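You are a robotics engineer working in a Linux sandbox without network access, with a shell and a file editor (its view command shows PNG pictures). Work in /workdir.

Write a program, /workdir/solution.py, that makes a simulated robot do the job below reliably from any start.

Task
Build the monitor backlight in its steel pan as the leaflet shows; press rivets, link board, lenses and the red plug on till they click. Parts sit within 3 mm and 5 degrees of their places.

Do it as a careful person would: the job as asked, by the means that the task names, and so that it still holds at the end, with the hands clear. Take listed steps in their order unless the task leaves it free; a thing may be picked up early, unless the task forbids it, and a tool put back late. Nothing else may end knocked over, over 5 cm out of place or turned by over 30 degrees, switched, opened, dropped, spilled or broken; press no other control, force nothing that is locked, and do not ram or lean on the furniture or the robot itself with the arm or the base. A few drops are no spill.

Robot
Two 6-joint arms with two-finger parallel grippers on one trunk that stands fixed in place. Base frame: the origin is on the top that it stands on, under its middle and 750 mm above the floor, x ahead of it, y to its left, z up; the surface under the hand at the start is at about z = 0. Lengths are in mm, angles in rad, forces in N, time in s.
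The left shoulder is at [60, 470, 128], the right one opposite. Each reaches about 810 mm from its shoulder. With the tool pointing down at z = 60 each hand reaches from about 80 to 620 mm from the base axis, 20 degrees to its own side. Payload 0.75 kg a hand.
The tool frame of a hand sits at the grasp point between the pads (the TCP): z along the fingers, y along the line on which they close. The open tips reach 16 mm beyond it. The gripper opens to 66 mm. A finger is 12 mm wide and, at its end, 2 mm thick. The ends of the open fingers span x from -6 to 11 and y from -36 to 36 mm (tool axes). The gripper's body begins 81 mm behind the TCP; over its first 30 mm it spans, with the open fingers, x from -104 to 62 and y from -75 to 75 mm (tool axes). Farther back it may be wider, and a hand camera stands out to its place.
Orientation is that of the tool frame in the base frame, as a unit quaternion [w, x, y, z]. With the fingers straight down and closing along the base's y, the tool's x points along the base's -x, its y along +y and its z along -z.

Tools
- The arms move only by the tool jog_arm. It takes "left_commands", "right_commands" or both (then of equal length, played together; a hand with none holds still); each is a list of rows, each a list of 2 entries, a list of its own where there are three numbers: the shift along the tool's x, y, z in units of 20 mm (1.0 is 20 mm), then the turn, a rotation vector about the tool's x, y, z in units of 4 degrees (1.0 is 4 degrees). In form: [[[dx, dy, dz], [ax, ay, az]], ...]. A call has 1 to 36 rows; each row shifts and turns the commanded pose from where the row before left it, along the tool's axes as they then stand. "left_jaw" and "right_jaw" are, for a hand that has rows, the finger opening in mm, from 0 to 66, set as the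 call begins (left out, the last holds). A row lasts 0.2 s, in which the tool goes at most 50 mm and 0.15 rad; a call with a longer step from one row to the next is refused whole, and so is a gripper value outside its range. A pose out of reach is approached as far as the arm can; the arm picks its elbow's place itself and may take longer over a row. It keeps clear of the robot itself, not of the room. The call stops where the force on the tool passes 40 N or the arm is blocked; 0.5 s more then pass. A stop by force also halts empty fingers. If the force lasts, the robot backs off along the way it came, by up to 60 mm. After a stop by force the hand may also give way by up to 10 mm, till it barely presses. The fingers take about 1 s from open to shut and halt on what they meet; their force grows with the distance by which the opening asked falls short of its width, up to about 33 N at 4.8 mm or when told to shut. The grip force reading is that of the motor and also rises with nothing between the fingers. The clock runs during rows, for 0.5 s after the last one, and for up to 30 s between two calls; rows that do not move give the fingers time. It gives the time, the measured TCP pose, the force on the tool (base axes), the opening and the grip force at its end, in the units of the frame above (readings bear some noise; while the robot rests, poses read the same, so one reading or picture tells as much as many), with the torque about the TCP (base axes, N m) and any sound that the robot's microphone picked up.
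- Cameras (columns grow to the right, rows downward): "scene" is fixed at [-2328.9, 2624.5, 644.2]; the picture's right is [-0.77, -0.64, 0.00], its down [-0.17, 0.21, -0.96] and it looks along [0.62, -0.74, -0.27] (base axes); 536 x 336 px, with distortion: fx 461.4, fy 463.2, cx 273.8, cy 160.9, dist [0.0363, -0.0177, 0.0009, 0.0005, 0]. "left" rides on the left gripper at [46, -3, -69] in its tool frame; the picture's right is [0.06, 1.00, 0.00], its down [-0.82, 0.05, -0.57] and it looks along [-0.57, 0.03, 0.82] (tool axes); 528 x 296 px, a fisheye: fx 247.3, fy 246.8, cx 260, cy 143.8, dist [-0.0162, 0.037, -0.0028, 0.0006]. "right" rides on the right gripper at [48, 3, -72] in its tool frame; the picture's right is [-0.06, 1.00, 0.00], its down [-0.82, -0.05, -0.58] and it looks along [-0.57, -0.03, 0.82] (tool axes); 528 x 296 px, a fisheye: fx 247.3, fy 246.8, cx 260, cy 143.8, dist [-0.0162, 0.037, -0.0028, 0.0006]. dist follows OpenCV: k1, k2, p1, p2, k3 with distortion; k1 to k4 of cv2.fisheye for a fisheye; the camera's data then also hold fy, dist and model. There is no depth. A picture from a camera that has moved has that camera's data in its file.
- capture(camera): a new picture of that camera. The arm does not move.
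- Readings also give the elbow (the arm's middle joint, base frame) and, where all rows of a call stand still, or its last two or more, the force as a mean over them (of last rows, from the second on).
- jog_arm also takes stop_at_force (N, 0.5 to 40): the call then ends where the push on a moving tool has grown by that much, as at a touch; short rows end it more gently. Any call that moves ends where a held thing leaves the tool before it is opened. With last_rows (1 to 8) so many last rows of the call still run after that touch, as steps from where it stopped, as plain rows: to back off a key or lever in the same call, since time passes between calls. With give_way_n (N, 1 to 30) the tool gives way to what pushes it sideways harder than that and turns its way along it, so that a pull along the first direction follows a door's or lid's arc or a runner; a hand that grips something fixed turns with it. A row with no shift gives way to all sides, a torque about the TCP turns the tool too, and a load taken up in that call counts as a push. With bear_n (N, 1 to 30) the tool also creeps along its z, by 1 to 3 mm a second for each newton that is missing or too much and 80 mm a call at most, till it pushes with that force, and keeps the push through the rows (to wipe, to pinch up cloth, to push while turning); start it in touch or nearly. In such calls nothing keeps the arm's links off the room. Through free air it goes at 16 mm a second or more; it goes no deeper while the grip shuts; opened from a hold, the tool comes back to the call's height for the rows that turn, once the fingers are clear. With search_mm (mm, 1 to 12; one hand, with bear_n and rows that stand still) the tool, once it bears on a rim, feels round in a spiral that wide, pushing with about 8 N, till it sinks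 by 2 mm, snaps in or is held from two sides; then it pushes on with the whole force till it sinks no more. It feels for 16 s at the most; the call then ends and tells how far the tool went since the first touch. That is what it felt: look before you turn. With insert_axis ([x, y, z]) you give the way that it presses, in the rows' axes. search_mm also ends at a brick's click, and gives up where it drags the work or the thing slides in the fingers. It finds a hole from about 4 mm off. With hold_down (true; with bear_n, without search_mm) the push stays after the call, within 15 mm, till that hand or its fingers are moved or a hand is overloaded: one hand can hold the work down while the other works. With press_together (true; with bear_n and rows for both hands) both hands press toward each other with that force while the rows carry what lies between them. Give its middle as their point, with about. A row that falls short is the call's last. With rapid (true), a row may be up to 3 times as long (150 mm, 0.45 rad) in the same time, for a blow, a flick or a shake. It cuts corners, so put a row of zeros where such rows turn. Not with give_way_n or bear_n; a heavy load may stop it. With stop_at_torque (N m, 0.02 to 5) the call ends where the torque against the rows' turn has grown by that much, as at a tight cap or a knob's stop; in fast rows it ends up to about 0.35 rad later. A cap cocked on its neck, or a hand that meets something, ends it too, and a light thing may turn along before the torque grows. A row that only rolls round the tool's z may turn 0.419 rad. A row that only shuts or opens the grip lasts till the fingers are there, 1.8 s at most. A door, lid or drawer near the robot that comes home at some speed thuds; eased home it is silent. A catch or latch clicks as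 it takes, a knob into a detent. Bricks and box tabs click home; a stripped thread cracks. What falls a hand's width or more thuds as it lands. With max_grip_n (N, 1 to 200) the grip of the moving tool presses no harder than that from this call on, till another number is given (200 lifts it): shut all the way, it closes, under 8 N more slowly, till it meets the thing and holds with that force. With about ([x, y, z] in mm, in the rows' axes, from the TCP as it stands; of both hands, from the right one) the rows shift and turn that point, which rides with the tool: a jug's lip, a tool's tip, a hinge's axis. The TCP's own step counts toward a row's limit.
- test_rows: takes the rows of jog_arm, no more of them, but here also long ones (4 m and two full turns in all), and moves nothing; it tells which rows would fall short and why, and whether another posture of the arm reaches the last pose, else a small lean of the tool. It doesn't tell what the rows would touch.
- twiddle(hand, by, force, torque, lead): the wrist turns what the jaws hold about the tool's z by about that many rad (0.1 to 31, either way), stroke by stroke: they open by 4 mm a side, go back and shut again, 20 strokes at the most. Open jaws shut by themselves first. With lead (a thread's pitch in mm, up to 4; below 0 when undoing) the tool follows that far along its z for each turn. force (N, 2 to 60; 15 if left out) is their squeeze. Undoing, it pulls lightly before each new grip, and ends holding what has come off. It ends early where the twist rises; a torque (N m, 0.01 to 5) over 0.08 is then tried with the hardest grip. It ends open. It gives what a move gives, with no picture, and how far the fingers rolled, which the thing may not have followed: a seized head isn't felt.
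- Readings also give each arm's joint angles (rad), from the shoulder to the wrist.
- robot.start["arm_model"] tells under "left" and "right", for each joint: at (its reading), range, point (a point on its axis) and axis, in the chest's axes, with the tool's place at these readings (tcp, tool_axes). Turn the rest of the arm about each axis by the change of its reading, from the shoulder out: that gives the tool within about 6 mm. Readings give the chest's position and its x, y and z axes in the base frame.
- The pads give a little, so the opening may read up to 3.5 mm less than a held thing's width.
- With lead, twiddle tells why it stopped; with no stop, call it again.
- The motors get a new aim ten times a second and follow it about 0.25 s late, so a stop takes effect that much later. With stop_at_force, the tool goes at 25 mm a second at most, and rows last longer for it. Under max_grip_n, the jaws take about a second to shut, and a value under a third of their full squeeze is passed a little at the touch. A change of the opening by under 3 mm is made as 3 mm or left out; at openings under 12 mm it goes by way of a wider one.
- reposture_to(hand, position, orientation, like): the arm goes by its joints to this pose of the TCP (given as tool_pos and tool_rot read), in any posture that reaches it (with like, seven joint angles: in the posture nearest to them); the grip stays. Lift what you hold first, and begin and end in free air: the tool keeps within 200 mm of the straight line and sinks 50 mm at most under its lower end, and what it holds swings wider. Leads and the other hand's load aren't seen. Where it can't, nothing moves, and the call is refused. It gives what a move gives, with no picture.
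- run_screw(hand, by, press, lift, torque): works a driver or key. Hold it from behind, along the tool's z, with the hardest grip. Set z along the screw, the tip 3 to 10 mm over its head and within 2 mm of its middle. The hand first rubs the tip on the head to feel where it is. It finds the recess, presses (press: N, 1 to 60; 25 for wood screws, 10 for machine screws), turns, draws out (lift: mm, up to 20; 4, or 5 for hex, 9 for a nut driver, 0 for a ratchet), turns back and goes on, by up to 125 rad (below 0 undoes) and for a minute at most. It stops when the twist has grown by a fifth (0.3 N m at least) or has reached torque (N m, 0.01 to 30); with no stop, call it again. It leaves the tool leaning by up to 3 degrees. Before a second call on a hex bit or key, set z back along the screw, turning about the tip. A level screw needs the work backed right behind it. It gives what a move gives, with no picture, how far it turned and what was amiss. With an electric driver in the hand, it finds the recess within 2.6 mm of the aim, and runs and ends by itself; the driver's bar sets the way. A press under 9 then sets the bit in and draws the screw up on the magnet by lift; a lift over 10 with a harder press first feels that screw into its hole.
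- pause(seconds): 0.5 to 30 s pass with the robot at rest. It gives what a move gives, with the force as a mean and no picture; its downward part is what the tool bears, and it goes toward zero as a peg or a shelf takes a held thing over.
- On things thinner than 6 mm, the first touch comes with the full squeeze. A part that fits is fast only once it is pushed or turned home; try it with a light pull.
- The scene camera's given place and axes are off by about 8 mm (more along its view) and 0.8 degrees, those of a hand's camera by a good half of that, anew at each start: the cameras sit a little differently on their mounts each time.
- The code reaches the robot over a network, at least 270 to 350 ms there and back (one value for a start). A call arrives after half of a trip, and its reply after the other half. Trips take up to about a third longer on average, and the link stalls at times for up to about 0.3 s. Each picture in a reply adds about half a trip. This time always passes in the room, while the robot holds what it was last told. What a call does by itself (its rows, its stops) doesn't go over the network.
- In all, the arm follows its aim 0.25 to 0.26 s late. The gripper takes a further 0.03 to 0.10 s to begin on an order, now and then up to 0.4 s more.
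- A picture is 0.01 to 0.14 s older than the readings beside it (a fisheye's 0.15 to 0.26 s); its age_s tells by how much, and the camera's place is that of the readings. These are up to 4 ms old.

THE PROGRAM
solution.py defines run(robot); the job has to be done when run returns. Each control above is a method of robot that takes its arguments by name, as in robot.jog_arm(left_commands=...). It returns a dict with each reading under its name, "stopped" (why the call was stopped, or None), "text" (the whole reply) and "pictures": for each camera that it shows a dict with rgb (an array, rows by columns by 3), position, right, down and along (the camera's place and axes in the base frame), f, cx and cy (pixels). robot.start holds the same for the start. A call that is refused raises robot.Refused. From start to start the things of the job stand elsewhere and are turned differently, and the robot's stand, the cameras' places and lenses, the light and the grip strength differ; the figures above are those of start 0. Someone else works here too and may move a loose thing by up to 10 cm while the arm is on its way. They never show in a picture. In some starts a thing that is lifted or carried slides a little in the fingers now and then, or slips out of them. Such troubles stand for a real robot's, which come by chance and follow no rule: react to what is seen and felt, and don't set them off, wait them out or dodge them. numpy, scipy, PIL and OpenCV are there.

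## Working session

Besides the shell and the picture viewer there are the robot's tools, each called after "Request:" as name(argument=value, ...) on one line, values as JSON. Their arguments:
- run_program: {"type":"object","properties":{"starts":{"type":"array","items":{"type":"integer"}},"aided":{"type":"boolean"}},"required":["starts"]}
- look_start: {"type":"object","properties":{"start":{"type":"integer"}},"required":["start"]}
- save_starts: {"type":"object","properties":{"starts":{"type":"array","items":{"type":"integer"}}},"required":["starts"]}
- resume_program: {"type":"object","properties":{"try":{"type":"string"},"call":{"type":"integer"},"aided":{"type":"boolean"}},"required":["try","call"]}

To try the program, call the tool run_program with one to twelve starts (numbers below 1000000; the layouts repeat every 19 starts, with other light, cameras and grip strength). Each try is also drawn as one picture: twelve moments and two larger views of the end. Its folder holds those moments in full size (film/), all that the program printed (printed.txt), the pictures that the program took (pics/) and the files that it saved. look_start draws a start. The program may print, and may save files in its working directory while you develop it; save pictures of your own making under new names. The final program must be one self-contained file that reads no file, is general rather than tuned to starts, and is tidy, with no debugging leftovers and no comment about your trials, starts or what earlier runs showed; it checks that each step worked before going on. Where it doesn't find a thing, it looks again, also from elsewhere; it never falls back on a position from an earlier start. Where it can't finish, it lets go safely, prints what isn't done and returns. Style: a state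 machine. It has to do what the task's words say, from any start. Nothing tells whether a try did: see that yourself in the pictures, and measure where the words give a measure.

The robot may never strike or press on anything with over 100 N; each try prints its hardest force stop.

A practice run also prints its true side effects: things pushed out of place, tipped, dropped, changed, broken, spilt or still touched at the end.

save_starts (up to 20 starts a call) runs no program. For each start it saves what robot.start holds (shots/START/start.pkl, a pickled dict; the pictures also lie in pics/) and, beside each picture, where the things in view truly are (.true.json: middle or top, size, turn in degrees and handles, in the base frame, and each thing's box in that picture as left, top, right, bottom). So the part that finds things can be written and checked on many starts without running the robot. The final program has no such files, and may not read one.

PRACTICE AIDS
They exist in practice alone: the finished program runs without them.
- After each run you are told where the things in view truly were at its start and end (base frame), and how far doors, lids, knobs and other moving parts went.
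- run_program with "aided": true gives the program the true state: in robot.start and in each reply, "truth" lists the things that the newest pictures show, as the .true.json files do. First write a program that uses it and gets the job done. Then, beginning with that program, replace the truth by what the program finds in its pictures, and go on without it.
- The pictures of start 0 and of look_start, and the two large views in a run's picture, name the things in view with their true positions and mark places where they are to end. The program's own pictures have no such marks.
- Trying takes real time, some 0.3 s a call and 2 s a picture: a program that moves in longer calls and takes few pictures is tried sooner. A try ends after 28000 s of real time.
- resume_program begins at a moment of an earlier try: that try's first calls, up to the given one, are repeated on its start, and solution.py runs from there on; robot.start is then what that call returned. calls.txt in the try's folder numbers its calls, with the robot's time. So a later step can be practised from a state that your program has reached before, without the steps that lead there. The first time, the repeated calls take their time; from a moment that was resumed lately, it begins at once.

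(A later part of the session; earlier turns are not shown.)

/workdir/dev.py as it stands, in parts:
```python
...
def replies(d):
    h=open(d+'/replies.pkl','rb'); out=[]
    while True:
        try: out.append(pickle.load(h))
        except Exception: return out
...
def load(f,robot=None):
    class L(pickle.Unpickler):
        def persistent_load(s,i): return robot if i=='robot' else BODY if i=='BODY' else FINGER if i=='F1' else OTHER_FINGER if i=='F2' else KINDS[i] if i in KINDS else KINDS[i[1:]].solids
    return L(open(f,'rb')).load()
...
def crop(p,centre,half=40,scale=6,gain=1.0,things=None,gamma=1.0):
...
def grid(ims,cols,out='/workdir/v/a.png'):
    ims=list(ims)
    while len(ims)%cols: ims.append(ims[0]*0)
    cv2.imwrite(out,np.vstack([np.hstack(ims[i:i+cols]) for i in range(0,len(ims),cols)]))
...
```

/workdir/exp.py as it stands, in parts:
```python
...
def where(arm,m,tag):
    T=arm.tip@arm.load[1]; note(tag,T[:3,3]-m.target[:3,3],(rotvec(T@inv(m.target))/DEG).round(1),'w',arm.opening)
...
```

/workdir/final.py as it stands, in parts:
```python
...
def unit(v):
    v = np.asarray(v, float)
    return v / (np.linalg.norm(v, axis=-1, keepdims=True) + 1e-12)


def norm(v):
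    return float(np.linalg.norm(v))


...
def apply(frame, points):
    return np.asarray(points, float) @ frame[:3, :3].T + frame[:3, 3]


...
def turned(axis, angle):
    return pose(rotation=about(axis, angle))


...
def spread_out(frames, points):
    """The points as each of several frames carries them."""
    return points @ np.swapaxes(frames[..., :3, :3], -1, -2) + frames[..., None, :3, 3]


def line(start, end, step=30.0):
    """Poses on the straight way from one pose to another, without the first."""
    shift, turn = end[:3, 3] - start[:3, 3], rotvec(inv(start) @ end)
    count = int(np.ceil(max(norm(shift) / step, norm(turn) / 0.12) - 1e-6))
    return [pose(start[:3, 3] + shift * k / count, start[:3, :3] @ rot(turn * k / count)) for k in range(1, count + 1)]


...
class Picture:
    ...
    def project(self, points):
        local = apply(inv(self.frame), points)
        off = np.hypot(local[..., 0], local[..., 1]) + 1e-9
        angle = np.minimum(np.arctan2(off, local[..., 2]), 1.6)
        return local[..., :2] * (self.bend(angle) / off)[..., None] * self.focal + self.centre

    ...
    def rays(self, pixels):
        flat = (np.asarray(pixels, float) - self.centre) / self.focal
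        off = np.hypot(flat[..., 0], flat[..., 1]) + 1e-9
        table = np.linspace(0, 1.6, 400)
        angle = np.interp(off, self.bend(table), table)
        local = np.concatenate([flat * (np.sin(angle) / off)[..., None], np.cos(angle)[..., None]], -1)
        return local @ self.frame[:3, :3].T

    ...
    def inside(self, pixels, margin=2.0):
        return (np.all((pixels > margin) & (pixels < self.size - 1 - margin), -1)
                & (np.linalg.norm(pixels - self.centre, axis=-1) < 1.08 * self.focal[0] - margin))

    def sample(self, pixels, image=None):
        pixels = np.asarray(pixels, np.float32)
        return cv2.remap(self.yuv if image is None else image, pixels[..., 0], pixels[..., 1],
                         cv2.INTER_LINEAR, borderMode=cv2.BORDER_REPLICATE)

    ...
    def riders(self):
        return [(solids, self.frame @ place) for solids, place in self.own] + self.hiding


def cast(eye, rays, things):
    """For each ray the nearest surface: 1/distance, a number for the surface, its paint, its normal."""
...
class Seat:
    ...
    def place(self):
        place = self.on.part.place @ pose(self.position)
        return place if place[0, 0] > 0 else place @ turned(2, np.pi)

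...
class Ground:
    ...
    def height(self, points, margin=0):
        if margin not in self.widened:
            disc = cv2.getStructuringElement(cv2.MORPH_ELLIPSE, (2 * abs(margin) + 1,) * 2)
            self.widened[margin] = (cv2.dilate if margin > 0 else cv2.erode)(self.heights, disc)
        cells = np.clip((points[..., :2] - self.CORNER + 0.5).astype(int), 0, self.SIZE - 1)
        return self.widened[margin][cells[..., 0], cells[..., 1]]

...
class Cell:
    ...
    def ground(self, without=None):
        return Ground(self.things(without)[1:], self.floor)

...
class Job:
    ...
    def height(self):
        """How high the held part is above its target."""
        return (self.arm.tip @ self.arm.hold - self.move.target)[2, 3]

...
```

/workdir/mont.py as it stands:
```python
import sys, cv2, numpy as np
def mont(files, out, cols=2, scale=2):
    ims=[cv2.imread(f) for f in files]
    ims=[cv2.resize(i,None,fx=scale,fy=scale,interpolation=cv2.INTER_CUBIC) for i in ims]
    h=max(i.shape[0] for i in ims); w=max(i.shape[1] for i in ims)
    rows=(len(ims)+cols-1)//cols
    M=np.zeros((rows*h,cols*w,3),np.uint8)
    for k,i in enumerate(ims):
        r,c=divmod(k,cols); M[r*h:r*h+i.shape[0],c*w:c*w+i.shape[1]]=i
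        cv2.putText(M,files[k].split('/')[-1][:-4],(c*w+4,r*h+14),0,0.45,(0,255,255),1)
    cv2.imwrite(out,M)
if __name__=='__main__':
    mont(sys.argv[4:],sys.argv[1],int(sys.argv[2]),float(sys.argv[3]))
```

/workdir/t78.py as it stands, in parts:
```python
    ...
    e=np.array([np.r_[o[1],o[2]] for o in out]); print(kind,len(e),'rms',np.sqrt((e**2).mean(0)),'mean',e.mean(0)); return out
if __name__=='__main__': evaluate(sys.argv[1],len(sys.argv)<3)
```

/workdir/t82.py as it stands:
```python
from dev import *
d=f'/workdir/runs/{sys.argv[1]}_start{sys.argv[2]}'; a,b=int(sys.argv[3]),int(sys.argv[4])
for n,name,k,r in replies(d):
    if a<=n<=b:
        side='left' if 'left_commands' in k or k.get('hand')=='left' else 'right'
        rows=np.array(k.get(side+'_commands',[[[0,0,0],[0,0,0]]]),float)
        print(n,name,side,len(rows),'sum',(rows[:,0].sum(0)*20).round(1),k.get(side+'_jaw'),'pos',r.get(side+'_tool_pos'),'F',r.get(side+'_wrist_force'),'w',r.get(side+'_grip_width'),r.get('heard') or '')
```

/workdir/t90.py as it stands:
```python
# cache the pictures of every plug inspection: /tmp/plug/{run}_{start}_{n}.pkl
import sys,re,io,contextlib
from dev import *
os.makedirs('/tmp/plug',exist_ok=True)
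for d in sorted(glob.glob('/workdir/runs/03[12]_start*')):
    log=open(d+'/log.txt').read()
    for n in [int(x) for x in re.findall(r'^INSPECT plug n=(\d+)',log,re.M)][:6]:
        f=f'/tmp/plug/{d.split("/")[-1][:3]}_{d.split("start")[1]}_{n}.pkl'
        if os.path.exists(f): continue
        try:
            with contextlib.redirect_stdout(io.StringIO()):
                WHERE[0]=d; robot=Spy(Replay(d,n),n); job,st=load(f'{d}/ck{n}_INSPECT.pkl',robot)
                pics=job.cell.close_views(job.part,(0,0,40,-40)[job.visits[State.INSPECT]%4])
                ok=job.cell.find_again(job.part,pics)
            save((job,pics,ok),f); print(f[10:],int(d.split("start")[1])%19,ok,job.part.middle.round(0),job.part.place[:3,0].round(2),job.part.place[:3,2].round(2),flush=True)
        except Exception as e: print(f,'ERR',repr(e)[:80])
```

View /workdir/v/a.png

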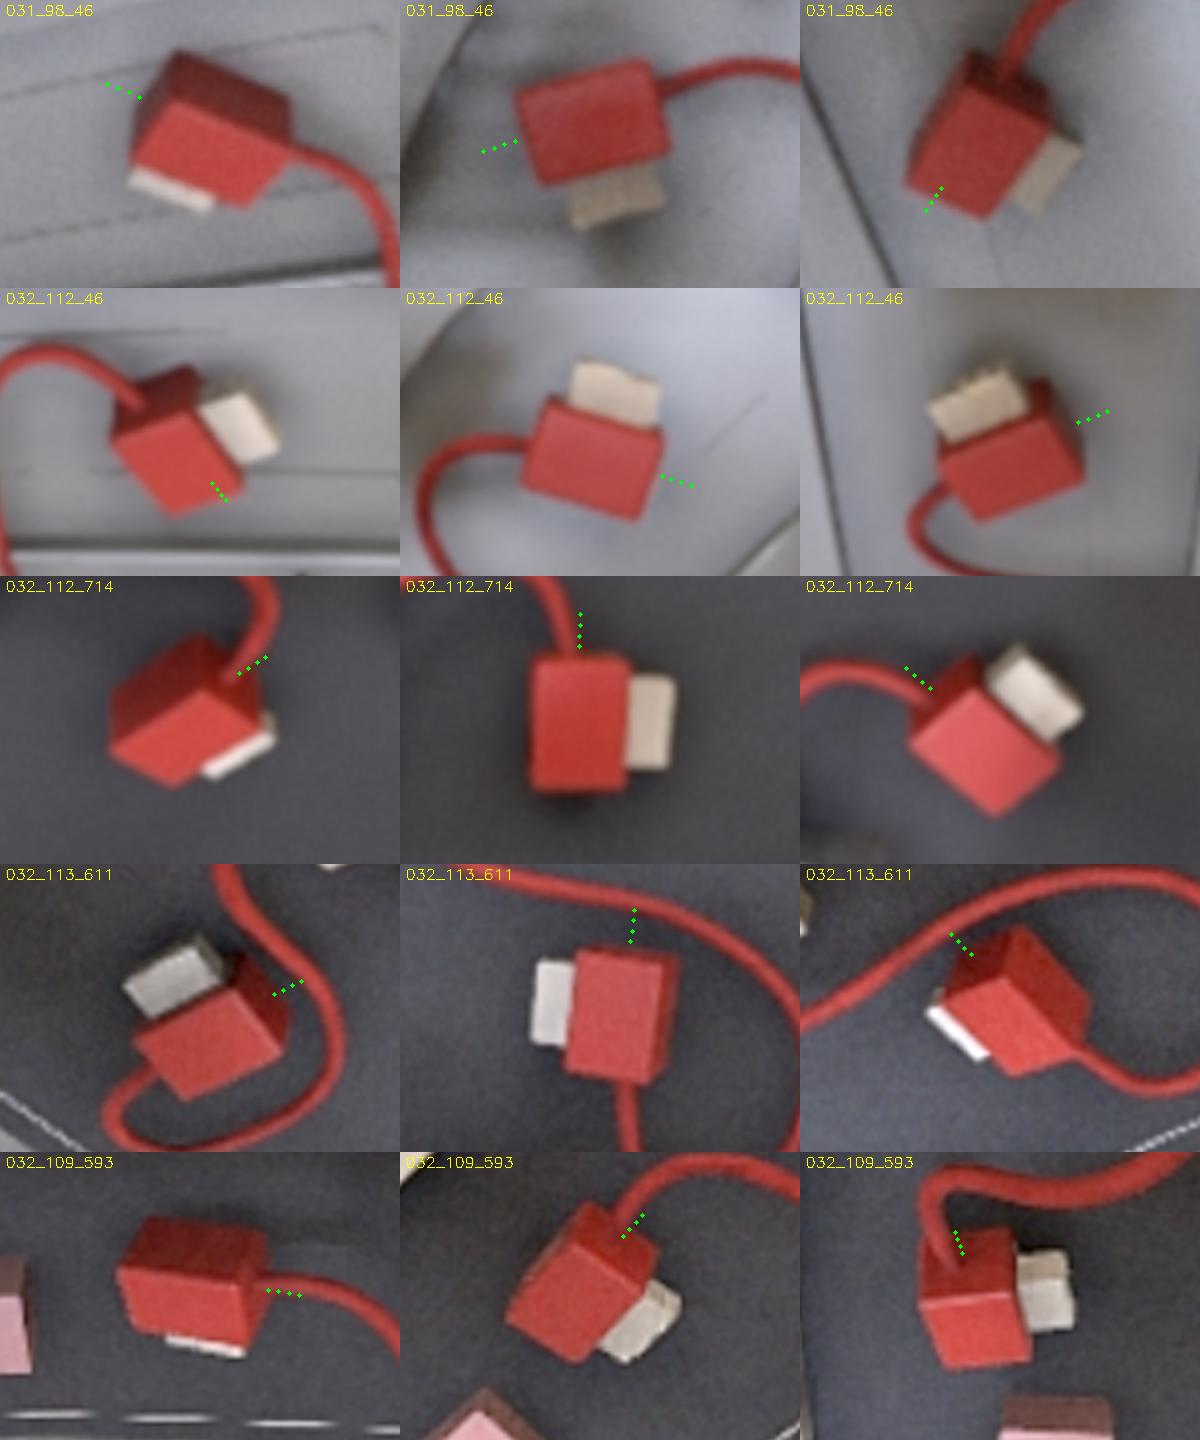

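```bash
cd /workdir; python3 - <<'E'
from dev import *
import mont
d='/workdir/runs/032_start112'
R=replies(d)
caps=[e[0] for e in R if e[1]=='capture']
fs=sorted(glob.glob(d+'/pics/*.png'),key=lambda f:int(os.path.basename(f).split('_')[0]))
fs=[f for f in fs if not os.path.basename(f).startswith('000')]
print(len(caps),len(fs))
k=[i for i,c in enumerate(caps) if 714<c<845]
print([caps[i] for i in k])
mont.mont([fs[i] for i in k][:9],'/workdir/v/a.png',3,1.15)
E
python3 t82.py 032 112 969 976 | cut -c1-170
```

```text
147 147
[718, 720, 722, 727, 741, 792, 814, 834, 836, 838, 840, 842, 844]
969 jog_arm left 2 sum [-15.5   3.6   1.1] None pos [369.5, 154.3, 50.8] F [1.6, -0.8, 14.4] w 16.9 
970 jog_arm left 1 sum [-1.8  1.3  0.3] None pos [369.1, 155.8, 49.0] F [1.5, -2.0, 12.4] w 16.9 
971 jog_arm left 2 sum [-11.4   4.2   3.4] None pos [369.2, 157.2, 47.5] F [0.9, -1.5, 21.1] w 16.9 
972 jog_arm left 2 sum [-10.8   3.8   3.3] None pos [369.5, 158.1, 46.5] F [3.1, -2.9, 26.3] w 16.9 
973 jog_arm left 4 sum [ 30.6 -13.8 -13. ] None pos [369.7, 158.3, 46.2] F [1.3, -2.1, 4.1] w 16.9 
974 jog_arm left 3 sum [0. 0. 0.] 30.8 pos [368.7, 160.6, 43.7] F [-0.1, 0.2, 2.0] w 31.0 
975 jog_arm left 3 sum [ 27.4  -4.8 -23. ] None pos [368.2, 160.5, 66.9] F [0.1, -1.0, -2.8] w 31.0 
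976 capture right 1 sum [0. 0. 0.] None pos None F None w None 
```

View /workdir/v/a.png

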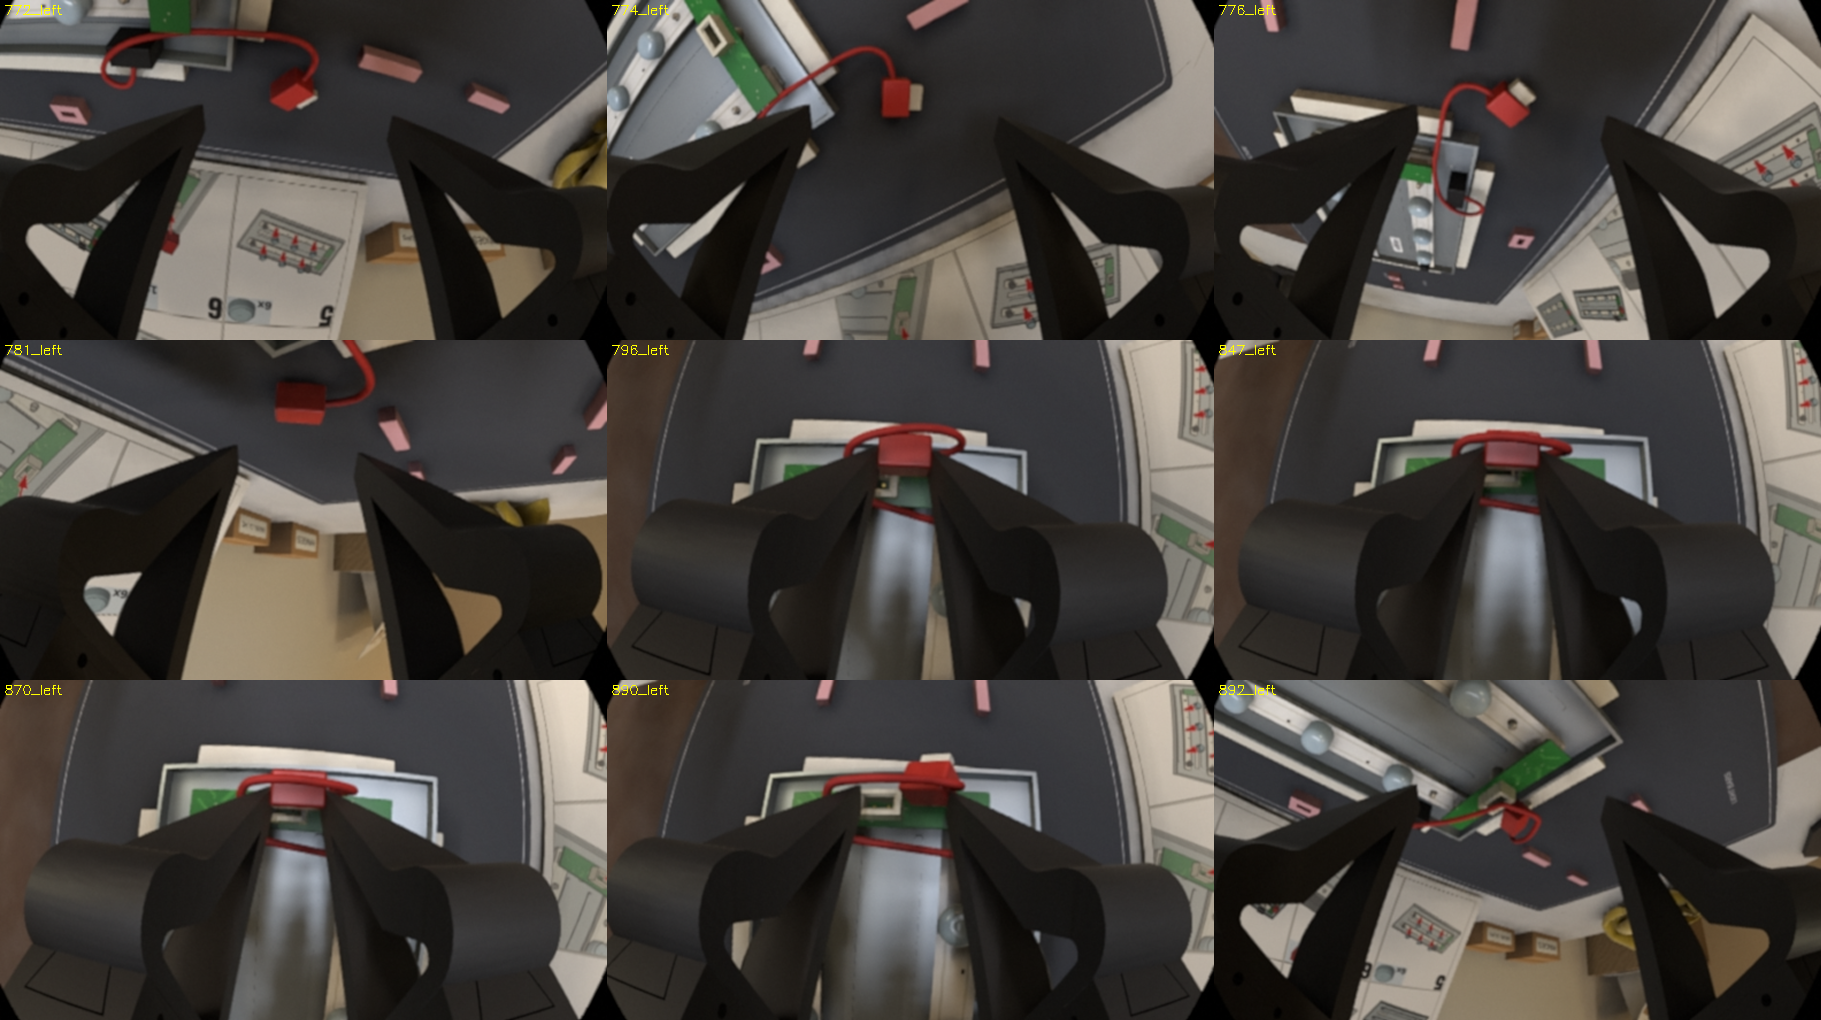

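```bash
cd /workdir
cp -r src bak/src_032; sed -n 1,235p src/b_vision.py; cat src/a_math.py | grep "^def " 
```

```text
from a_math import *
# ---------------------------------------------------------------- seeing: solids, rays, edges

# Typical colour of a lit surface (red, green, blue) and how much its brightness may vary.
PAINTS = {
    "any": (130, 120, 110, 0.9), "table": (180, 172, 168, 0.25), "board": (62, 61, 67, 0.2),
    "steel": (150, 154, 160, 0.3), "cream": (228, 215, 198, 0.2), "white": (238, 226, 214, 0.15),
    "brass": (190, 150, 75, 0.4), "yellow": (235, 190, 90, 0.2), "hole": (35, 33, 33, 0.7),
    "pink": (215, 148, 155, 0.25), "green": (52, 112, 50, 0.3), "red": (195, 52, 42, 0.25),
    "lens": (155, 168, 176, 0.25), "black": (30, 29, 28, 0.35), "finger": (32, 30, 27, 0.35),
    "line": (190, 188, 188, 0.3),
}
PAINT_NAMES = list(PAINTS)
TO_YUV = np.array([[0.33, 0.42, 0.25], [0.6, -0.6, 0.0], [0.3, 0.3, -0.6]])
PAINT_RGB = np.array([p[:3] for p in PAINTS.values()], float)
PAINT_YUV = PAINT_RGB @ TO_YUV.T
PAINT_SPREAD = np.array([p[3] for p in PAINTS.values()])


def is_red(rgb):
    return rgb[..., 1] + 12 < 0.52 * (rgb[..., 0] + 12)


class Solid:
    """A convex body. Faces that meet at a shallow angle count as one smooth surface."""

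    def __init__(self, points, paint, tracked=True):
        self.points, self.paint = np.array(points, float), PAINT_NAMES.index(paint)
        hull = ConvexHull(self.points)
        key = np.round(hull.equations * [300, 300, 300, 20] + 0.137).astype(int)
        _, first, plane_of = np.unique(key, axis=0, return_index=True, return_inverse=True)
        self.planes, plane_of = hull.equations[first], plane_of.ravel()
        self.edges = np.array([[*np.delete(tri, k), plane_of[i], plane_of[j]]
                               for i, tri in enumerate(hull.simplices)
                               for k, j in enumerate(hull.neighbors[i])
                               if i < j and plane_of[i] != plane_of[j]])
        a, b = self.edges[:, 2], self.edges[:, 3]
        self.sharp = np.sum(self.planes[a, :3] * self.planes[b, :3], 1) < 0.8
        links = coo_matrix((np.ones((~self.sharp).sum()), (a[~self.sharp], b[~self.sharp])),
                           shape=(len(first),) * 2)
        self.surface = connected_components(links, directed=False)[1]
        self.centre = (self.points.min(0) + self.points.max(0)) / 2
        self.radius = np.linalg.norm(self.points - self.centre, axis=1).max()
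        self.bulk, self.tracked = 0.62 * hull.volume ** (1 / 3), tracked        # the radius of a ball as large

    def distance(self, points):
        """About how far outside of it the points are."""
        return (points @ self.planes[:, :3].T + self.planes[:, 3]).max(-1)


def box(xs, ys, zs, paint, tracked=True):
    return Solid([(x, y, z) for x in xs for y in ys for z in zs], paint, tracked)


def lathe(x, y, outline, paint, tracked=True, sides=20):
    """An upright body of revolution; outline lists (radius, height)."""
    turn = (np.arange(sides) + 0.5) * 2 * np.pi / sides
    grow = 1 + (np.pi / sides) ** 2 / 3
    return Solid([(x + grow * r * np.cos(t), y + grow * r * np.sin(t), z) for r, z in outline for t in turn],
                 paint, tracked)


def peg(x, y, radius, low, high, paint, tracked=True):
    return lathe(x, y, [(radius, low), (radius, high)], paint, tracked)


class Picture:
    """A fisheye picture; frame is the camera's pose in the frame that things are given in."""

    def __init__(self, data):
        self.focal = np.array([data["f"], data.get("fy", data["f"])], float)
        self.centre = np.array([data["cx"], data["cy"]], float)
        self.dist = np.array(data["dist"], float)[:4]
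        self.rgb = np.array(data["rgb"], np.float32)
        self.yuv = self.rgb @ TO_YUV.T.astype(np.float32)
        self.size = np.array(self.rgb.shape[1::-1])
        self.frame = np.eye(4)
        self.own = []           # (solids, pose in the camera) of the fingers and what they hold
        self.hiding = []        # (solids, pose) of the other hand
        self.blur = 1.0

    def tint(self, factors):
        self.rgb = self.rgb * np.float32(factors)
        self.yuv = self.rgb @ TO_YUV.T.astype(np.float32)

    def without_cord(self):
        """A copy in which all that is red is filled in from its surroundings."""
        clear, red = copy.copy(self), cv2.dilate(np.uint8(is_red(self.rgb)), np.ones((5, 5)))
        filled = cv2.inpaint(np.uint8(np.clip(self.rgb, 0, 255)), red, 2, cv2.INPAINT_NS)
        clear.rgb = np.where(red[..., None], filled, self.rgb)
        clear.tint(1)
        return clear

    def bend(self, angle):
        t, k = angle * angle, self.dist
        return angle * (1 + t * (k[0] + t * (k[1] + t * (k[2] + t * k[3]))))

    def project(self, points):
        local = apply(inv(self.frame), points)
        off = np.hypot(local[..., 0], local[..., 1]) + 1e-9
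        angle = np.minimum(np.arctan2(off, local[..., 2]), 1.6)
        return local[..., :2] * (self.bend(angle) / off)[..., None] * self.focal + self.centre

    def flow(self, points, pivot):
        """How the points' pixels move with each part of a twist in the frame pivot."""
        local, steps = apply(inv(pivot), points), np.repeat([0.05, 5e-4], 3)
        moved = self.project(np.array([apply(pivot @ exp6(twist), local) for twist in np.r_[np.diag(steps), [[0] * 6]]]))
        return np.moveaxis(moved[:6] - moved[6], 0, -1) / steps

    def rays(self, pixels):
        flat = (np.asarray(pixels, float) - self.centre) / self.focal
        off = np.hypot(flat[..., 0], flat[..., 1]) + 1e-9
        table = np.linspace(0, 1.6, 400)
        angle = np.interp(off, self.bend(table), table)
        local = np.concatenate([flat * (np.sin(angle) / off)[..., None], np.cos(angle)[..., None]], -1)
        return local @ self.frame[:3, :3].T

    def on_level(self, pixels, height):
        """Where these pixels' rays meet a level plane."""
        rays, eye = self.rays(pixels), self.frame[:3, 3]
        return eye + rays * ((height - eye[2]) / np.minimum(rays[..., 2], -1e-3))[..., None]

    def inside(self, pixels, margin=2.0):
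        return (np.all((pixels > margin) & (pixels < self.size - 1 - margin), -1)
                & (np.linalg.norm(pixels - self.centre, axis=-1) < 1.08 * self.focal[0] - margin))

    def sample(self, pixels, image=None):
        pixels = np.asarray(pixels, np.float32)
        return cv2.remap(self.yuv if image is None else image, pixels[..., 0], pixels[..., 1],
                         cv2.INTER_LINEAR, borderMode=cv2.BORDER_REPLICATE)

    def grid(self, step):
        """Evenly spread pixels, rows by columns."""
        return np.stack(np.meshgrid(*(np.arange(step // 2, n, step) for n in self.size)), -1).astype(float)

    def balance(self, things):
        """Takes out the camera's brightness and colour cast, by the board and the table."""
        pixels = self.grid(9).reshape(-1, 2)
        pixels = pixels[self.inside(pixels)]
        near, _, paint, normal = cast(self.frame[:3, 3], self.rays(pixels), things + self.riders())
        seen, ratios = self.sample(pixels[None], self.rgb)[0], []
        for name, share in (("board", 1), ("table", 3)):
            mine = (paint == PAINT_NAMES.index(name)) & (normal[:, 2] > 0.9) & (near > 1 / 450)
            ratios.append((np.array(PAINTS[name][:3]) / (seen[mine] + 1))[::share])
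        ratios = np.vstack(ratios)
        if len(ratios) < 30:
            return None
        level = ratios.mean(1, keepdims=True)
        factors = np.median(ratios / level, 0) * np.median(level)
        self.tint(factors)
        return factors

    def riders(self):
        return [(solids, self.frame @ place) for solids, place in self.own] + self.hiding


def cast(eye, rays, things):
    """For each ray the nearest surface: 1/distance, a number for the surface, its paint, its normal."""
    rays = np.ascontiguousarray(rays, np.float32)
    near = np.zeros(len(rays), np.float32)
    label, paint, normal = np.zeros(len(rays), int), np.zeros(len(rays), int), np.tile(EZ, (len(rays), 1))
    for number, (solids, place) in enumerate(things):
        origin = apply(inv(place), eye)
        local = (place[:3, :3].T.astype(np.float32) @ rays.T)
        for count, solid in enumerate(solids):
            to = solid.centre - origin
            reach = to @ to - solid.radius ** 2
            some = (np.flatnonzero(to.astype(np.float32) @ local > np.sqrt(reach)) if reach > 0
                    else np.arange(len(rays)))
            height = solid.planes[:, :3] @ origin + solid.planes[:, 3]
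            front = height > 0
            if not len(some) or not front.any():
                continue
            slopes = (-solid.planes[:, :3] / np.where(np.abs(height) < 1e-6, -1e-6, height)[:, None])
            part = local[:, some]
            entries = slopes[front].astype(np.float32) @ part
            entry = entries.min(0)
            hit = (entry > near[some]) & (entry >= (slopes[~front].astype(np.float32) @ part).max(0))
            plane = np.flatnonzero(front)[entries[:, hit].argmin(0)]
            some = some[hit]
            near[some], paint[some] = entry[hit], solid.paint
            label[some] = (number + 1) * 100000 + count * 100 + solid.surface[plane] % 100
            normal[some] = solid.planes[plane, :3] @ place[:3, :3].T
    return near, label, paint, normal


def edge_points(picture, things, spacing):
    """Points along the sharp edges and outlines of the things, with the edges' directions."""
    eye, found = picture.frame[:3, 3], []
    for number, (solids, place) in enumerate(things):
        origin = apply(inv(place), eye)
        for count, solid in enumerate(solids):
            if solid.tracked:
                front = solid.planes[:, :3] @ origin + solid.planes[:, 3] > 0
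                a, b = front[solid.edges[:, 2]], front[solid.edges[:, 3]]
                ends = solid.edges[(a != b) | (a & solid.sharp), :2]
                found.append(np.c_[apply(place, solid.points[ends]).reshape(-1, 6), ends,
                                   np.full((len(ends), 2), (number, count))])
    found = np.vstack(found)
    start, step = found[:, :3], found[:, 3:6] - found[:, :3]
    length = np.linalg.norm(step, axis=1)
    foot = np.clip(np.sum((eye - start) * step, 1) / length ** 2, 0, 1)
    share = length * picture.focal[0] / np.linalg.norm(start + foot[:, None] * step - eye, axis=1) / spacing
    share = np.minimum(share, 70)
    total = np.r_[0, np.cumsum(share)]
    marks = np.arange(0.5, total[-1])
    edge = np.searchsorted(total, marks) - 1
    along = (marks - total[edge]) / share[edge]
    return start[edge] + along[:, None] * step[edge], unit(step[edge]), np.c_[found[edge, 6:], along]


class Profiles:
    """Short lines across the expected edges, each with how well the picture fits at every shift."""
    HALF, FINE, RUNS = 4, 3, 6

    def __init__(self, picture, moving, fixed, reach, spacing, most, coarse=1):
        eye, things = picture.frame[:3, 3], list(moving) + list(fixed) + picture.riders()
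        points, directions, source = edge_points(picture, moving, spacing)
        pixels = picture.project(points)
        tangent = picture.project(points + 0.2 * directions) - pixels
        distance = np.linalg.norm(points - eye, axis=1)
        keep = np.flatnonzero(picture.inside(pixels, self.HALF * coarse)
                              & (np.linalg.norm(tangent, axis=1) * distance > 0.04 * picture.focal[0]))
        near = cast(eye, unit(points[keep] - eye), things)[0]
        keep = keep[near * (distance[keep] - 0.6) < 1]
        keep = keep[np.linspace(0, len(keep) - 1, min(most, len(keep))).astype(int)]
        self.picture, self.points, self.pixels, self.source = picture, points[keep], pixels[keep], source[keep]
        tangent = unit(tangent[keep])
        self.normals = tangent[:, ::-1] * [1, -1]
        self.shifts = np.arange(-2 * reach, 2 * reach + 1) * 0.5 * coarse
        self.cost = np.zeros((0, len(self.shifts)))
        if len(keep):
            self.compare(things, tangent, reach, coarse)

    def compare(self, things, tangent, reach, coarse):
def unit(v):
def norm(v):
def merit_of(entry):
def rot(vector):
def rotvec(matrix):
def pose(position=(0, 0, 0), rotation=None):
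def inv(frame):
def apply(frame, points):
def exp6(twist):
def log6(frame):
def shifted(frame, offset):
def wrap(angle, period=2 * np.pi):
def about(axis, angle):
def turned(axis, angle):
def pointing(heading, lean=0.0):
def spread_out(frames, points):
def line(start, end, step=30.0):
def note(*words):
```

```bash
cd /workdir; cat > t93.py <<'E'
from dev import *
import re
C=[(f,)+load(f) for f in sorted(glob.glob('/tmp/plug/*.pkl')) if '_114_6' not in f]
C=[c for c in C if c[3]]
def red(p,pts,extra=()):
    px=p.project(pts); rgb=p.sample(px.reshape(1,-1,2),p.rgb)[0]; r=np.log((rgb[:,0]+12)/(rgb[:,1]+12))
    eye=p.frame[:3,3]; P=pts.reshape(-1,3); ok=(cast(eye,unit(P-eye),list(extra)+p.riders())[0]==0)&p.inside(px.reshape(-1,2))
    return (r*ok).reshape(pts.shape[:-1]),ok.reshape(pts.shape[:-1])
ys,zs=np.arange(-3,3.1,1),np.arange(4,12.1,1)
for x in (11,13):
    S=W=0
    for f,job,pics,ok in C:
        best=None
        for end in (job.part.place,job.part.place@turned(2,np.pi)):
            pts=apply(end,np.stack(np.broadcast_arrays(x,ys[:,None],zs),-1).astype(float)); R=[red(p,pts,[job.part.thing]) for p in pics]
            s,w=sum(r for r,_ in R),sum(o for _,o in R)
            if best is None or s.sum()/(w.sum()+1)>best[0]: best=(s.sum()/(w.sum()+1),s,w)
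        S=S+best[1]; W=W+best[2]
    print(x,zs); print((S/W).round(2))
ys,zs=np.arange(66,74.1,1),np.arange(15,27.1,1)
for x in (69,72):
    S=W=0
    for f,job,pics,ok in C:
        pts=apply(job.cell.pan.place,np.stack(np.broadcast_arrays(x,ys[:,None],zs),-1).astype(float))
        for p in pics:
            r,o=red(p,pts); S=S+r; W=W+o
    print(x,zs); print((S/W).round(2))
E
python3 t93.py
```

```text
11 [ 4.  5.  6.  7.  8.  9. 10. 11. 12.]
[[0.31 0.39 0.49 0.64 0.72 0.72 0.63 0.54 0.44]
 [0.33 0.41 0.55 0.75 0.85 0.81 0.69 0.56 0.41]
 [0.32 0.41 0.62 0.87 0.94 0.9  0.73 0.52 0.35]
 [0.37 0.47 0.7  0.93 0.98 0.95 0.74 0.45 0.29]
 [0.4  0.52 0.73 0.93 0.99 0.93 0.64 0.37 0.24]
 [0.45 0.55 0.74 0.9  0.93 0.81 0.55 0.35 0.24]
 [0.46 0.56 0.74 0.82 0.81 0.72 0.52 0.36 0.26]]
13 [ 4.  5.  6.  7.  8.  9. 10. 11. 12.]
[[0.19 0.22 0.28 0.43 0.58 0.67 0.63 0.54 0.44]
 [0.19 0.23 0.32 0.54 0.75 0.8  0.72 0.57 0.41]
 [0.16 0.21 0.38 0.7  0.87 0.89 0.77 0.53 0.33]
 [0.17 0.24 0.47 0.81 0.94 0.94 0.79 0.44 0.26]
 [0.24 0.33 0.56 0.85 0.97 0.94 0.71 0.35 0.2 ]
 [0.3  0.42 0.61 0.84 0.93 0.85 0.57 0.29 0.19]
 [0.34 0.46 0.63 0.8  0.8  0.69 0.47 0.27 0.19]]
69 [15. 16. 17. 18. 19. 20. 21. 22. 23. 24. 25. 26. 27.]
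[[0.26 0.28 0.31 0.33 0.33 0.33 0.28 0.2  0.13 0.09 0.09 0.11 0.12]
 [0.21 0.26 0.3  0.33 0.37 0.4  0.41 0.34 0.23 0.17 0.16 0.18 0.17]
 [0.16 0.18 0.23 0.28 0.34 0.41 0.48 0.51 0.45 0.39 0.35 0.28 0.22]
 [0.12 0.13 0.15 0.19 0.24 0.31 0.44 0.58 0.73 0.73 0.59 0.44 0.3 ]
 [0.09 0.1  0.12 0.14 0.17 0.23 0.33 0.52 0.75 0.81 0.72 0.57 0.42]
 [0.09 0.09 0.1  0.12 0.14 0.18 0.25 0.35 0.46 0.57 0.62 0.57 0.5 ]
 [0.09 0.1  0.11 0.12 0.14 0.17 0.19 0.2  0.18 0.24 0.36 0.43 0.45]
 [0.1  0.11 0.11 0.12 0.13 0.14 0.14 0.12 0.09 0.11 0.18 0.27 0.31]
 [0.1  0.1  0.11 0.11 0.11 0.12 0.11 0.09 0.07 0.07 0.11 0.17 0.23]]
72 [15. 16. 17. 18. 19. 20. 21. 22. 23. 24. 25. 26. 27.]
[[0.22 0.26 0.28 0.31 0.31 0.32 0.29 0.23 0.15 0.11 0.11 0.12 0.14]
 [0.17 0.21 0.26 0.3  0.35 0.39 0.41 0.39 0.29 0.2  0.19 0.19 0.18]
 [0.13 0.16 0.19 0.24 0.32 0.39 0.46 0.53 0.53 0.47 0.39 0.32 0.26]
 [0.11 0.13 0.16 0.19 0.23 0.29 0.39 0.56 0.74 0.8  0.67 0.5  0.37]
 [0.09 0.1  0.13 0.15 0.17 0.22 0.3  0.44 0.64 0.78 0.75 0.62 0.49]
 [0.1  0.11 0.13 0.14 0.17 0.2  0.26 0.31 0.36 0.43 0.52 0.54 0.51]
 [0.1  0.12 0.13 0.15 0.17 0.2  0.21 0.2  0.16 0.17 0.26 0.37 0.41]
 [0.11 0.12 0.13 0.16 0.17 0.17 0.15 0.12 0.1  0.1  0.13 0.23 0.3 ]
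 [0.11 0.12 0.14 0.15 0.14 0.13 0.12 0.1  0.09 0.08 0.09 0.14 0.22]]
```

```bash
cd /workdir; cat > tr.py <<'E'
from dev import *
ROOT,OUTLET=np.array([8.9,0,8.0]),np.array([66.,70,23.8])
STEP=4.0
def evidence(picture,plug):
    pixels=picture.grid(3); flat=pixels.reshape(-1,2)
    covered=cast(picture.frame[:3,3],picture.rays(flat),picture.riders()+[(PLUG.solids[:1],plug)])[0]>0
    shown=np.uint8(picture.inside(flat)&~covered).reshape(pixels.shape[:2])
    shown=cv2.erode(cv2.resize(shown,tuple(picture.size.tolist()),interpolation=cv2.INTER_NEAREST),np.ones((3,3)))
    red=np.log((picture.rgb[...,0]+12)/(picture.rgb[...,1]+12))
    red=cv2.dilate(red,cv2.getStructuringElement(cv2.MORPH_CROSS,(3,3)))
    return np.float32(shown*np.clip((red-0.45)/0.4,-1,1.2))
def trace(place,pics,outlet,ground,most=50,least=25,width=400,bend=0.25):
    maps=[evidence(p,place) for p in pics]
    ends=np.array([place,place@turned(2,np.pi)])
    paths=spread_out(ends,ROOT[None]); frames=ends[:,:3,:3]; scores=np.zeros(2); end=np.arange(2)
    angles=np.r_[0,np.full(6,10),np.full(8,21),np.full(10,34)]*DEG
    az=np.r_[0,np.arange(6)/6,np.arange(8)/8,np.arange(10)/10]*2*np.pi
    turns=np.array([rot(a*np.array([0,np.cos(z),np.sin(z)])) for a,z in zip(angles,az)])
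    done=[]
    for k in range(1,most+1):
        new=frames[:,None]@turns; pts=paths[:,None,-1]+STEP*new[...,0]
        s=scores[:,None]-bend*(angles/(15*DEG))**2-np.clip(ground.height(pts,-2)+1-pts[...,2],0,5)
        for p,m in zip(pics,maps): s=s+p.sample(p.project(pts),m)
        left=np.linalg.norm(pts-outlet,axis=-1)
        if k>=least:
            f=s-0.5*left-6*(1+new[...,0,0]); i=np.unravel_index(f.argmax(),f.shape)
            done.append((f[i],k,end[i[0]],np.r_[paths[i[0]],[pts[i]]]))
        s=np.where(left<STEP*(most-k)+4,s,-1e3).ravel()
        order=np.argsort(-s)[:4*width]; par=order//len(turns); P=pts.reshape(-1,3)[order]; F=new.reshape(-1,3,3)[order]
        key=np.c_[np.round(P/1.5),np.round(F[:,:,0]*3),end[par]]
        keep=np.sort(np.unique(key,axis=0,return_index=True)[1])[:width]
        paths=np.concatenate([paths[par[keep]],P[keep,None]],1); frames=F[keep]; scores=s[order[keep]]; end=end[par[keep]]
    return max(done,key=merit_of),ends
def draw(p,path,centre,name):
    im=crop(p,centre,(110,70),2,gamma=.8); u,v=p.project(centre)
    for a,b in p.project(path): cv2.circle(im,(int((a-u+110)*2),int((b-v+70)*2)),1,(0,255,0),-1)
    cv2.putText(im,name,(5,15),0,.5,(0,255,255)); return im
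if __name__=='__main__':
    for f in sorted(glob.glob('/tmp/plug/*.pkl')):
        job,pics,ok=load(f)
        if not ok: continue
        t0=time.time(); (sc,k,e,path),ends=trace(job.part.place,pics,apply(job.cell.pan.place,OUTLET),job.cell.ground(job.part))
        print(f[10:-4],int(f.split('_')[1])%19,f'{sc:.0f} L={k*4} flip={e} miss={norm(path[-1]-OUTLET):.0f} top={path[:,2].max():.0f} {time.time()-t0:.1f}s',end=' | ')
E
python3 tr.py
```

```text
031_100_943 5 101 L=196 flip=0 miss=1 top=56 0.2s | 031_101_558 6 99 L=156 flip=0 miss=0 top=24 0.2s | 031_102_540 7 97 L=164 flip=0 miss=44 top=35 0.2s | 031_103_733 8 111 L=160 flip=0 miss=1 top=24 0.2s | 031_106_458 11 107 L=160 flip=0 miss=1 top=24 0.2s | 031_106_499 11 111 L=140 flip=0 miss=1 top=27 0.2s | 031_106_567 11 127 L=200 flip=0 miss=1 top=56 0.2s | 031_107_602 12 117 L=200 flip=0 miss=3 top=22 0.2s | 031_107_641 12 104 L=160 flip=0 miss=2 top=56 0.2s | 031_107_662 12 116 L=156 flip=0 miss=1 top=56 0.2s | 031_107_683 12 126 L=160 flip=0 miss=1 top=58 0.2s | 031_107_704 12 132 L=200 flip=0 miss=4 top=49 0.2s | 031_107_742 12 116 L=156 flip=0 miss=2 top=39 0.2s | 031_95_641 0 122 L=200 flip=0 miss=1 top=38 0.2s | 031_95_687 0 79 L=200 flip=0 miss=4 top=41 0.2s | 031_95_732 0 127 L=164 flip=0 miss=1 top=29 0.2s | 031_96_602 1 105 L=160 flip=0 miss=1 top=24 0.2s | 031_97_549 2 120 L=164 flip=0 miss=1 top=28 0.2s | 031_97_587 2 89 L=156 flip=0 miss=5 top=32 0.2s | 031_98_46 3 98 L=160 flip=1 miss=2 top=57 0.2s | 031_98_506 3 132 L=156 flip=0 miss=2 top=50 0.2s | 031_98_73 3 118 L=164 flip=0 miss=1 top=47 0.2s | 031_99_563 4 102 L=160 flip=0 miss=1 top=24 0.2s | 032_108_473 13 126 L=160 flip=0 miss=1 top=25 0.2s | 032_109_46 14 106 L=168 flip=1 miss=2 top=59 0.2s | 032_109_593 14 116 L=200 flip=0 miss=6 top=52 0.2s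 | 032_109_73 14 121 L=160 flip=0 miss=2 top=48 0.2s | 032_110_550 15 113 L=200 flip=0 miss=1 top=35 0.2s | 032_111_499 16 124 L=160 flip=0 miss=1 top=40 0.2s | 032_112_46 17 107 L=160 flip=1 miss=1 top=24 0.2s | 032_112_714 17 75 L=152 flip=0 miss=31 top=29 0.2s | 032_112_76 17 68 L=196 flip=0 miss=12 top=78 0.2s | 032_112_834 17 63 L=120 flip=0 miss=10 top=40 0.2s | 032_112_840 17 85 L=168 flip=0 miss=19 top=46 0.2s | 032_112_877 17 82 L=136 flip=1 miss=12 top=38 0.2s | 032_113_578 18 122 L=160 flip=0 miss=3 top=27 0.2s | 032_113_611 18 133 L=160 flip=1 miss=1 top=25 0.2s | 032_114_567 0 129 L=196 flip=0 miss=3 top=38 0.2s | 032_114_604 0 51 L=200 flip=0 miss=4 top=98 0.2s | 032_114_610 0 19 L=100 flip=0 miss=51 top=73 0.2s | 032_114_616 0 99 L=200 flip=1 miss=2 top=42 0.2s | 032_114_622 0 60 L=188 flip=0 miss=19 top=65 0.2s | 032_119_507 5 102 L=200 flip=0 miss=1 top=54 0.2s | 032_119_560 5 17 L=184 flip=0 miss=24 top=55 0.2s | 032_122_477 8 101 L=160 flip=0 miss=2 top=25 0.2s | 032_122_550 8 106 L=160 flip=0 miss=2 top=25 0.2s | 032_123_483 9 121 L=160 flip=0 miss=1 top=27 0.2s | 032_124_630 10 115 L=160 flip=0 miss=2 top=25 0.2s | 032_126_500 12 109 L=172 flip=0 miss=1 top=23 0.2s | 032_126_545 12 101 L=156 flip=0 miss=2 top=53 0.2s | 032_126_566 12 93 L=136 flip=0 miss=2 top=57 0.2s | 032_126_584 12 117 L=156 flip=0 miss=2 top=55 0.2s | 032_126_596 12 111 L=148 flip=0 miss=1 top=55 0.2s | 032_126_632 12 114 L=160 flip=0 miss=2 top=38 0.2s | 
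```

```bash
cd /workdir; cat > t94.py <<'E'
import sys
from tr import *
ims=[]
for name in sys.argv[1:]:
    job,pics,ok=load(f'/tmp/plug/{name}.pkl')
    (sc,k,e,path),ends=trace(job.part.place,pics,apply(job.cell.pan.place,OUTLET),job.cell.ground(job.part),40,39,600)
    for p in pics[:3]: ims.append(draw(p,path,path[8],name))
grid(ims,3*1)
E
python3 t94.py 032_114_567 032_126_632 031_102_540 032_112_714 031_107_602
```

```text
(no output)
```

View /workdir/v/a.png

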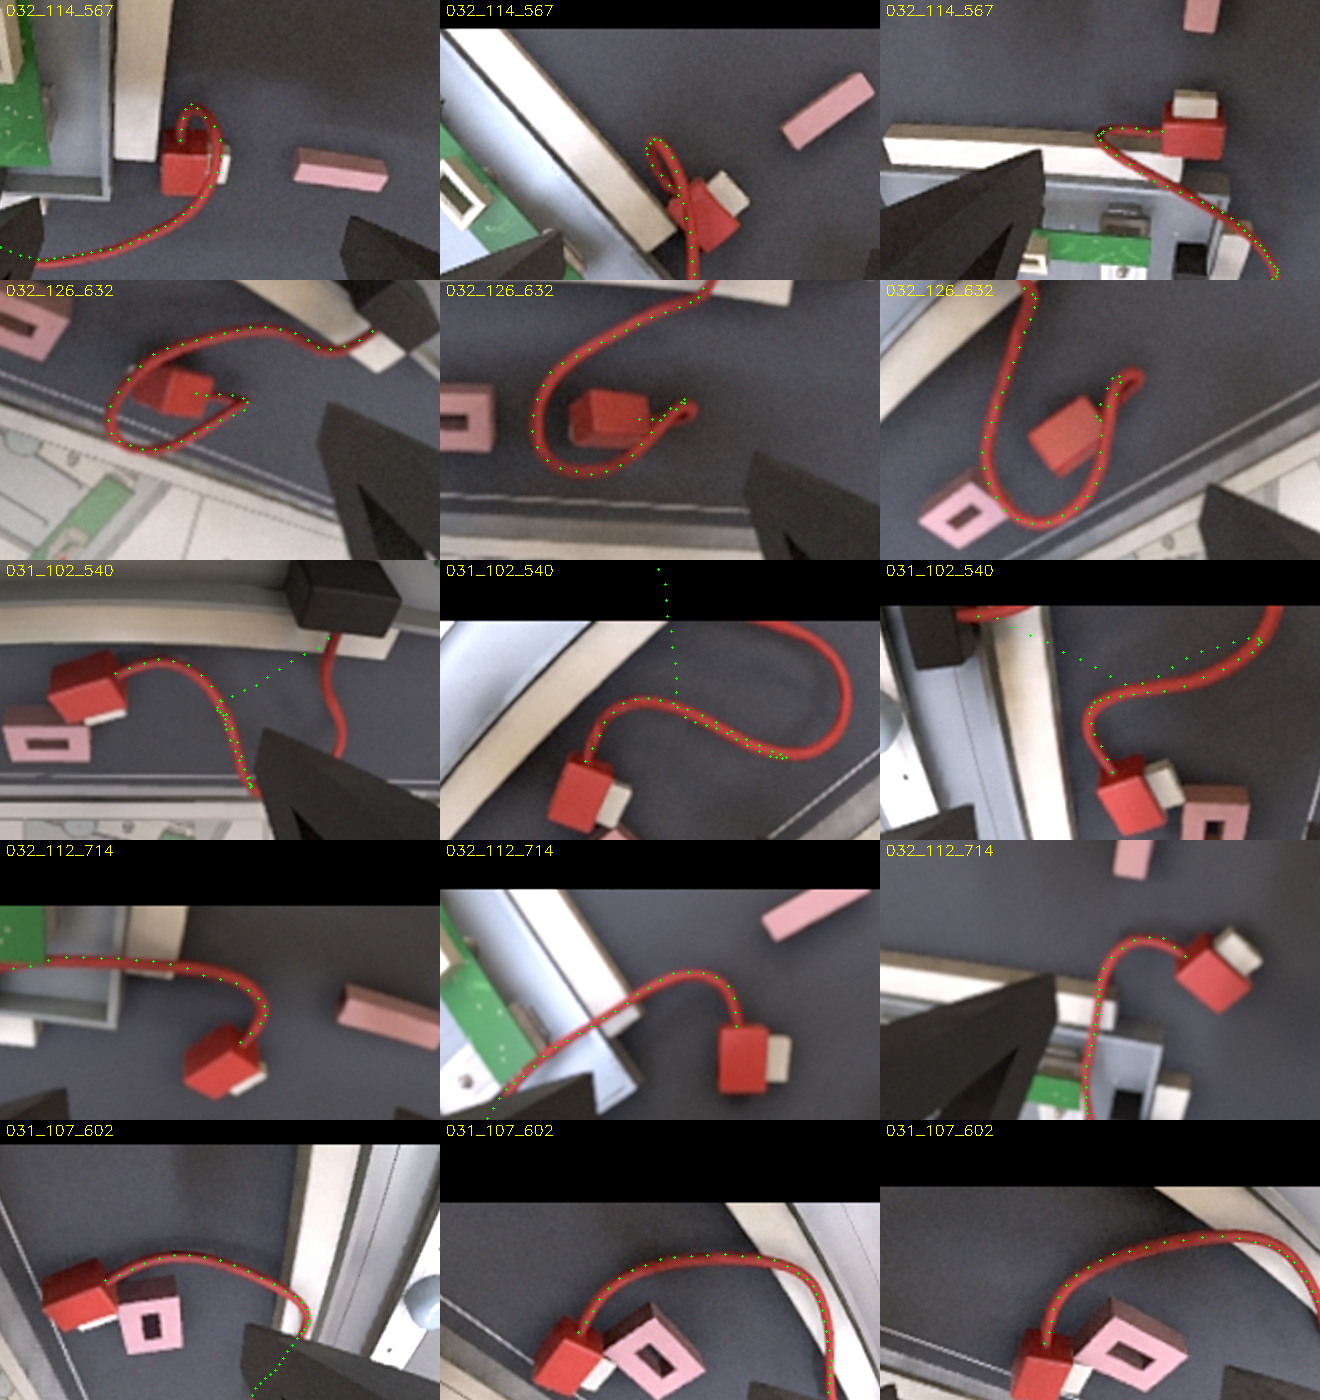

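```bash
cd /workdir; python3 - <<'E'
s=open('tr.py').read()
s=s.replace("""        key=np.c_""","""        if k>5:
            s[order]-=4*np.clip(3.5-np.linalg.norm(paths[par,:-4]-P[:,None],axis=-1).min(1),0,1)
            again=np.argsort(-s[order]); order,par,P,F=order[again],par[again],P[again],F[again]
        key=np.c_""")
open('tr.py','w').write(s)
E
cat > t95.py <<'E'
import sys,pickle
from tr import *
ims=[]
def plot(place,path,name):
    S=1.5; im=np.full((330,330,3),255,np.uint8); px=lambda p:(int((190-p[1])*S),int((190-p[0])*S))
    for a,b in (((-68,-115),(68,115)),((113,-13),(131,13)),((-44,84),(44,100)),((54,59),(66,81))): cv2.rectangle(im,px(a),px(b),(180,180,180))
    for s in PLUG.solids:
        P=apply(place,s.points)
        for a,b in s.edges[s.sharp,:2]: cv2.line(im,px(P[a]),px(P[b]),(0,0,0))
    for p in path: cv2.circle(im,px(p),2,tuple(int(c) for c in cv2.applyColorMap(np.uint8([[np.clip((p[2]-7)*5,0,255)]]),cv2.COLORMAP_JET)[0,0]),-1)
    cv2.putText(im,name,(5,320),0,.5,(0,0,0)); return im
if __name__=='__main__':
  for name in sys.argv[1:]:
    job,pics,ok=load(f'/tmp/plug/{name}.pkl')
    (sc,k,e,path),ends=trace(job.part.place,pics,apply(job.cell.pan.place,OUTLET),job.cell.ground(job.part),40,39,600)
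    ims.append(plot(ends[e],path,f"{int(name.split('_')[1])%19}: {name} {sc:.0f}"))
  grid(ims,5)
E
python3 t95.py 031_95_641 031_95_687 031_95_732 031_97_549 031_97_587 031_107_602 031_107_641 031_107_704 031_107_742 031_102_540 031_98_46 031_98_73 031_106_458 031_106_499 031_106_567 032_112_46 032_112_714 032_113_578 032_113_611 032_122_550
```

```text
(no output)
```

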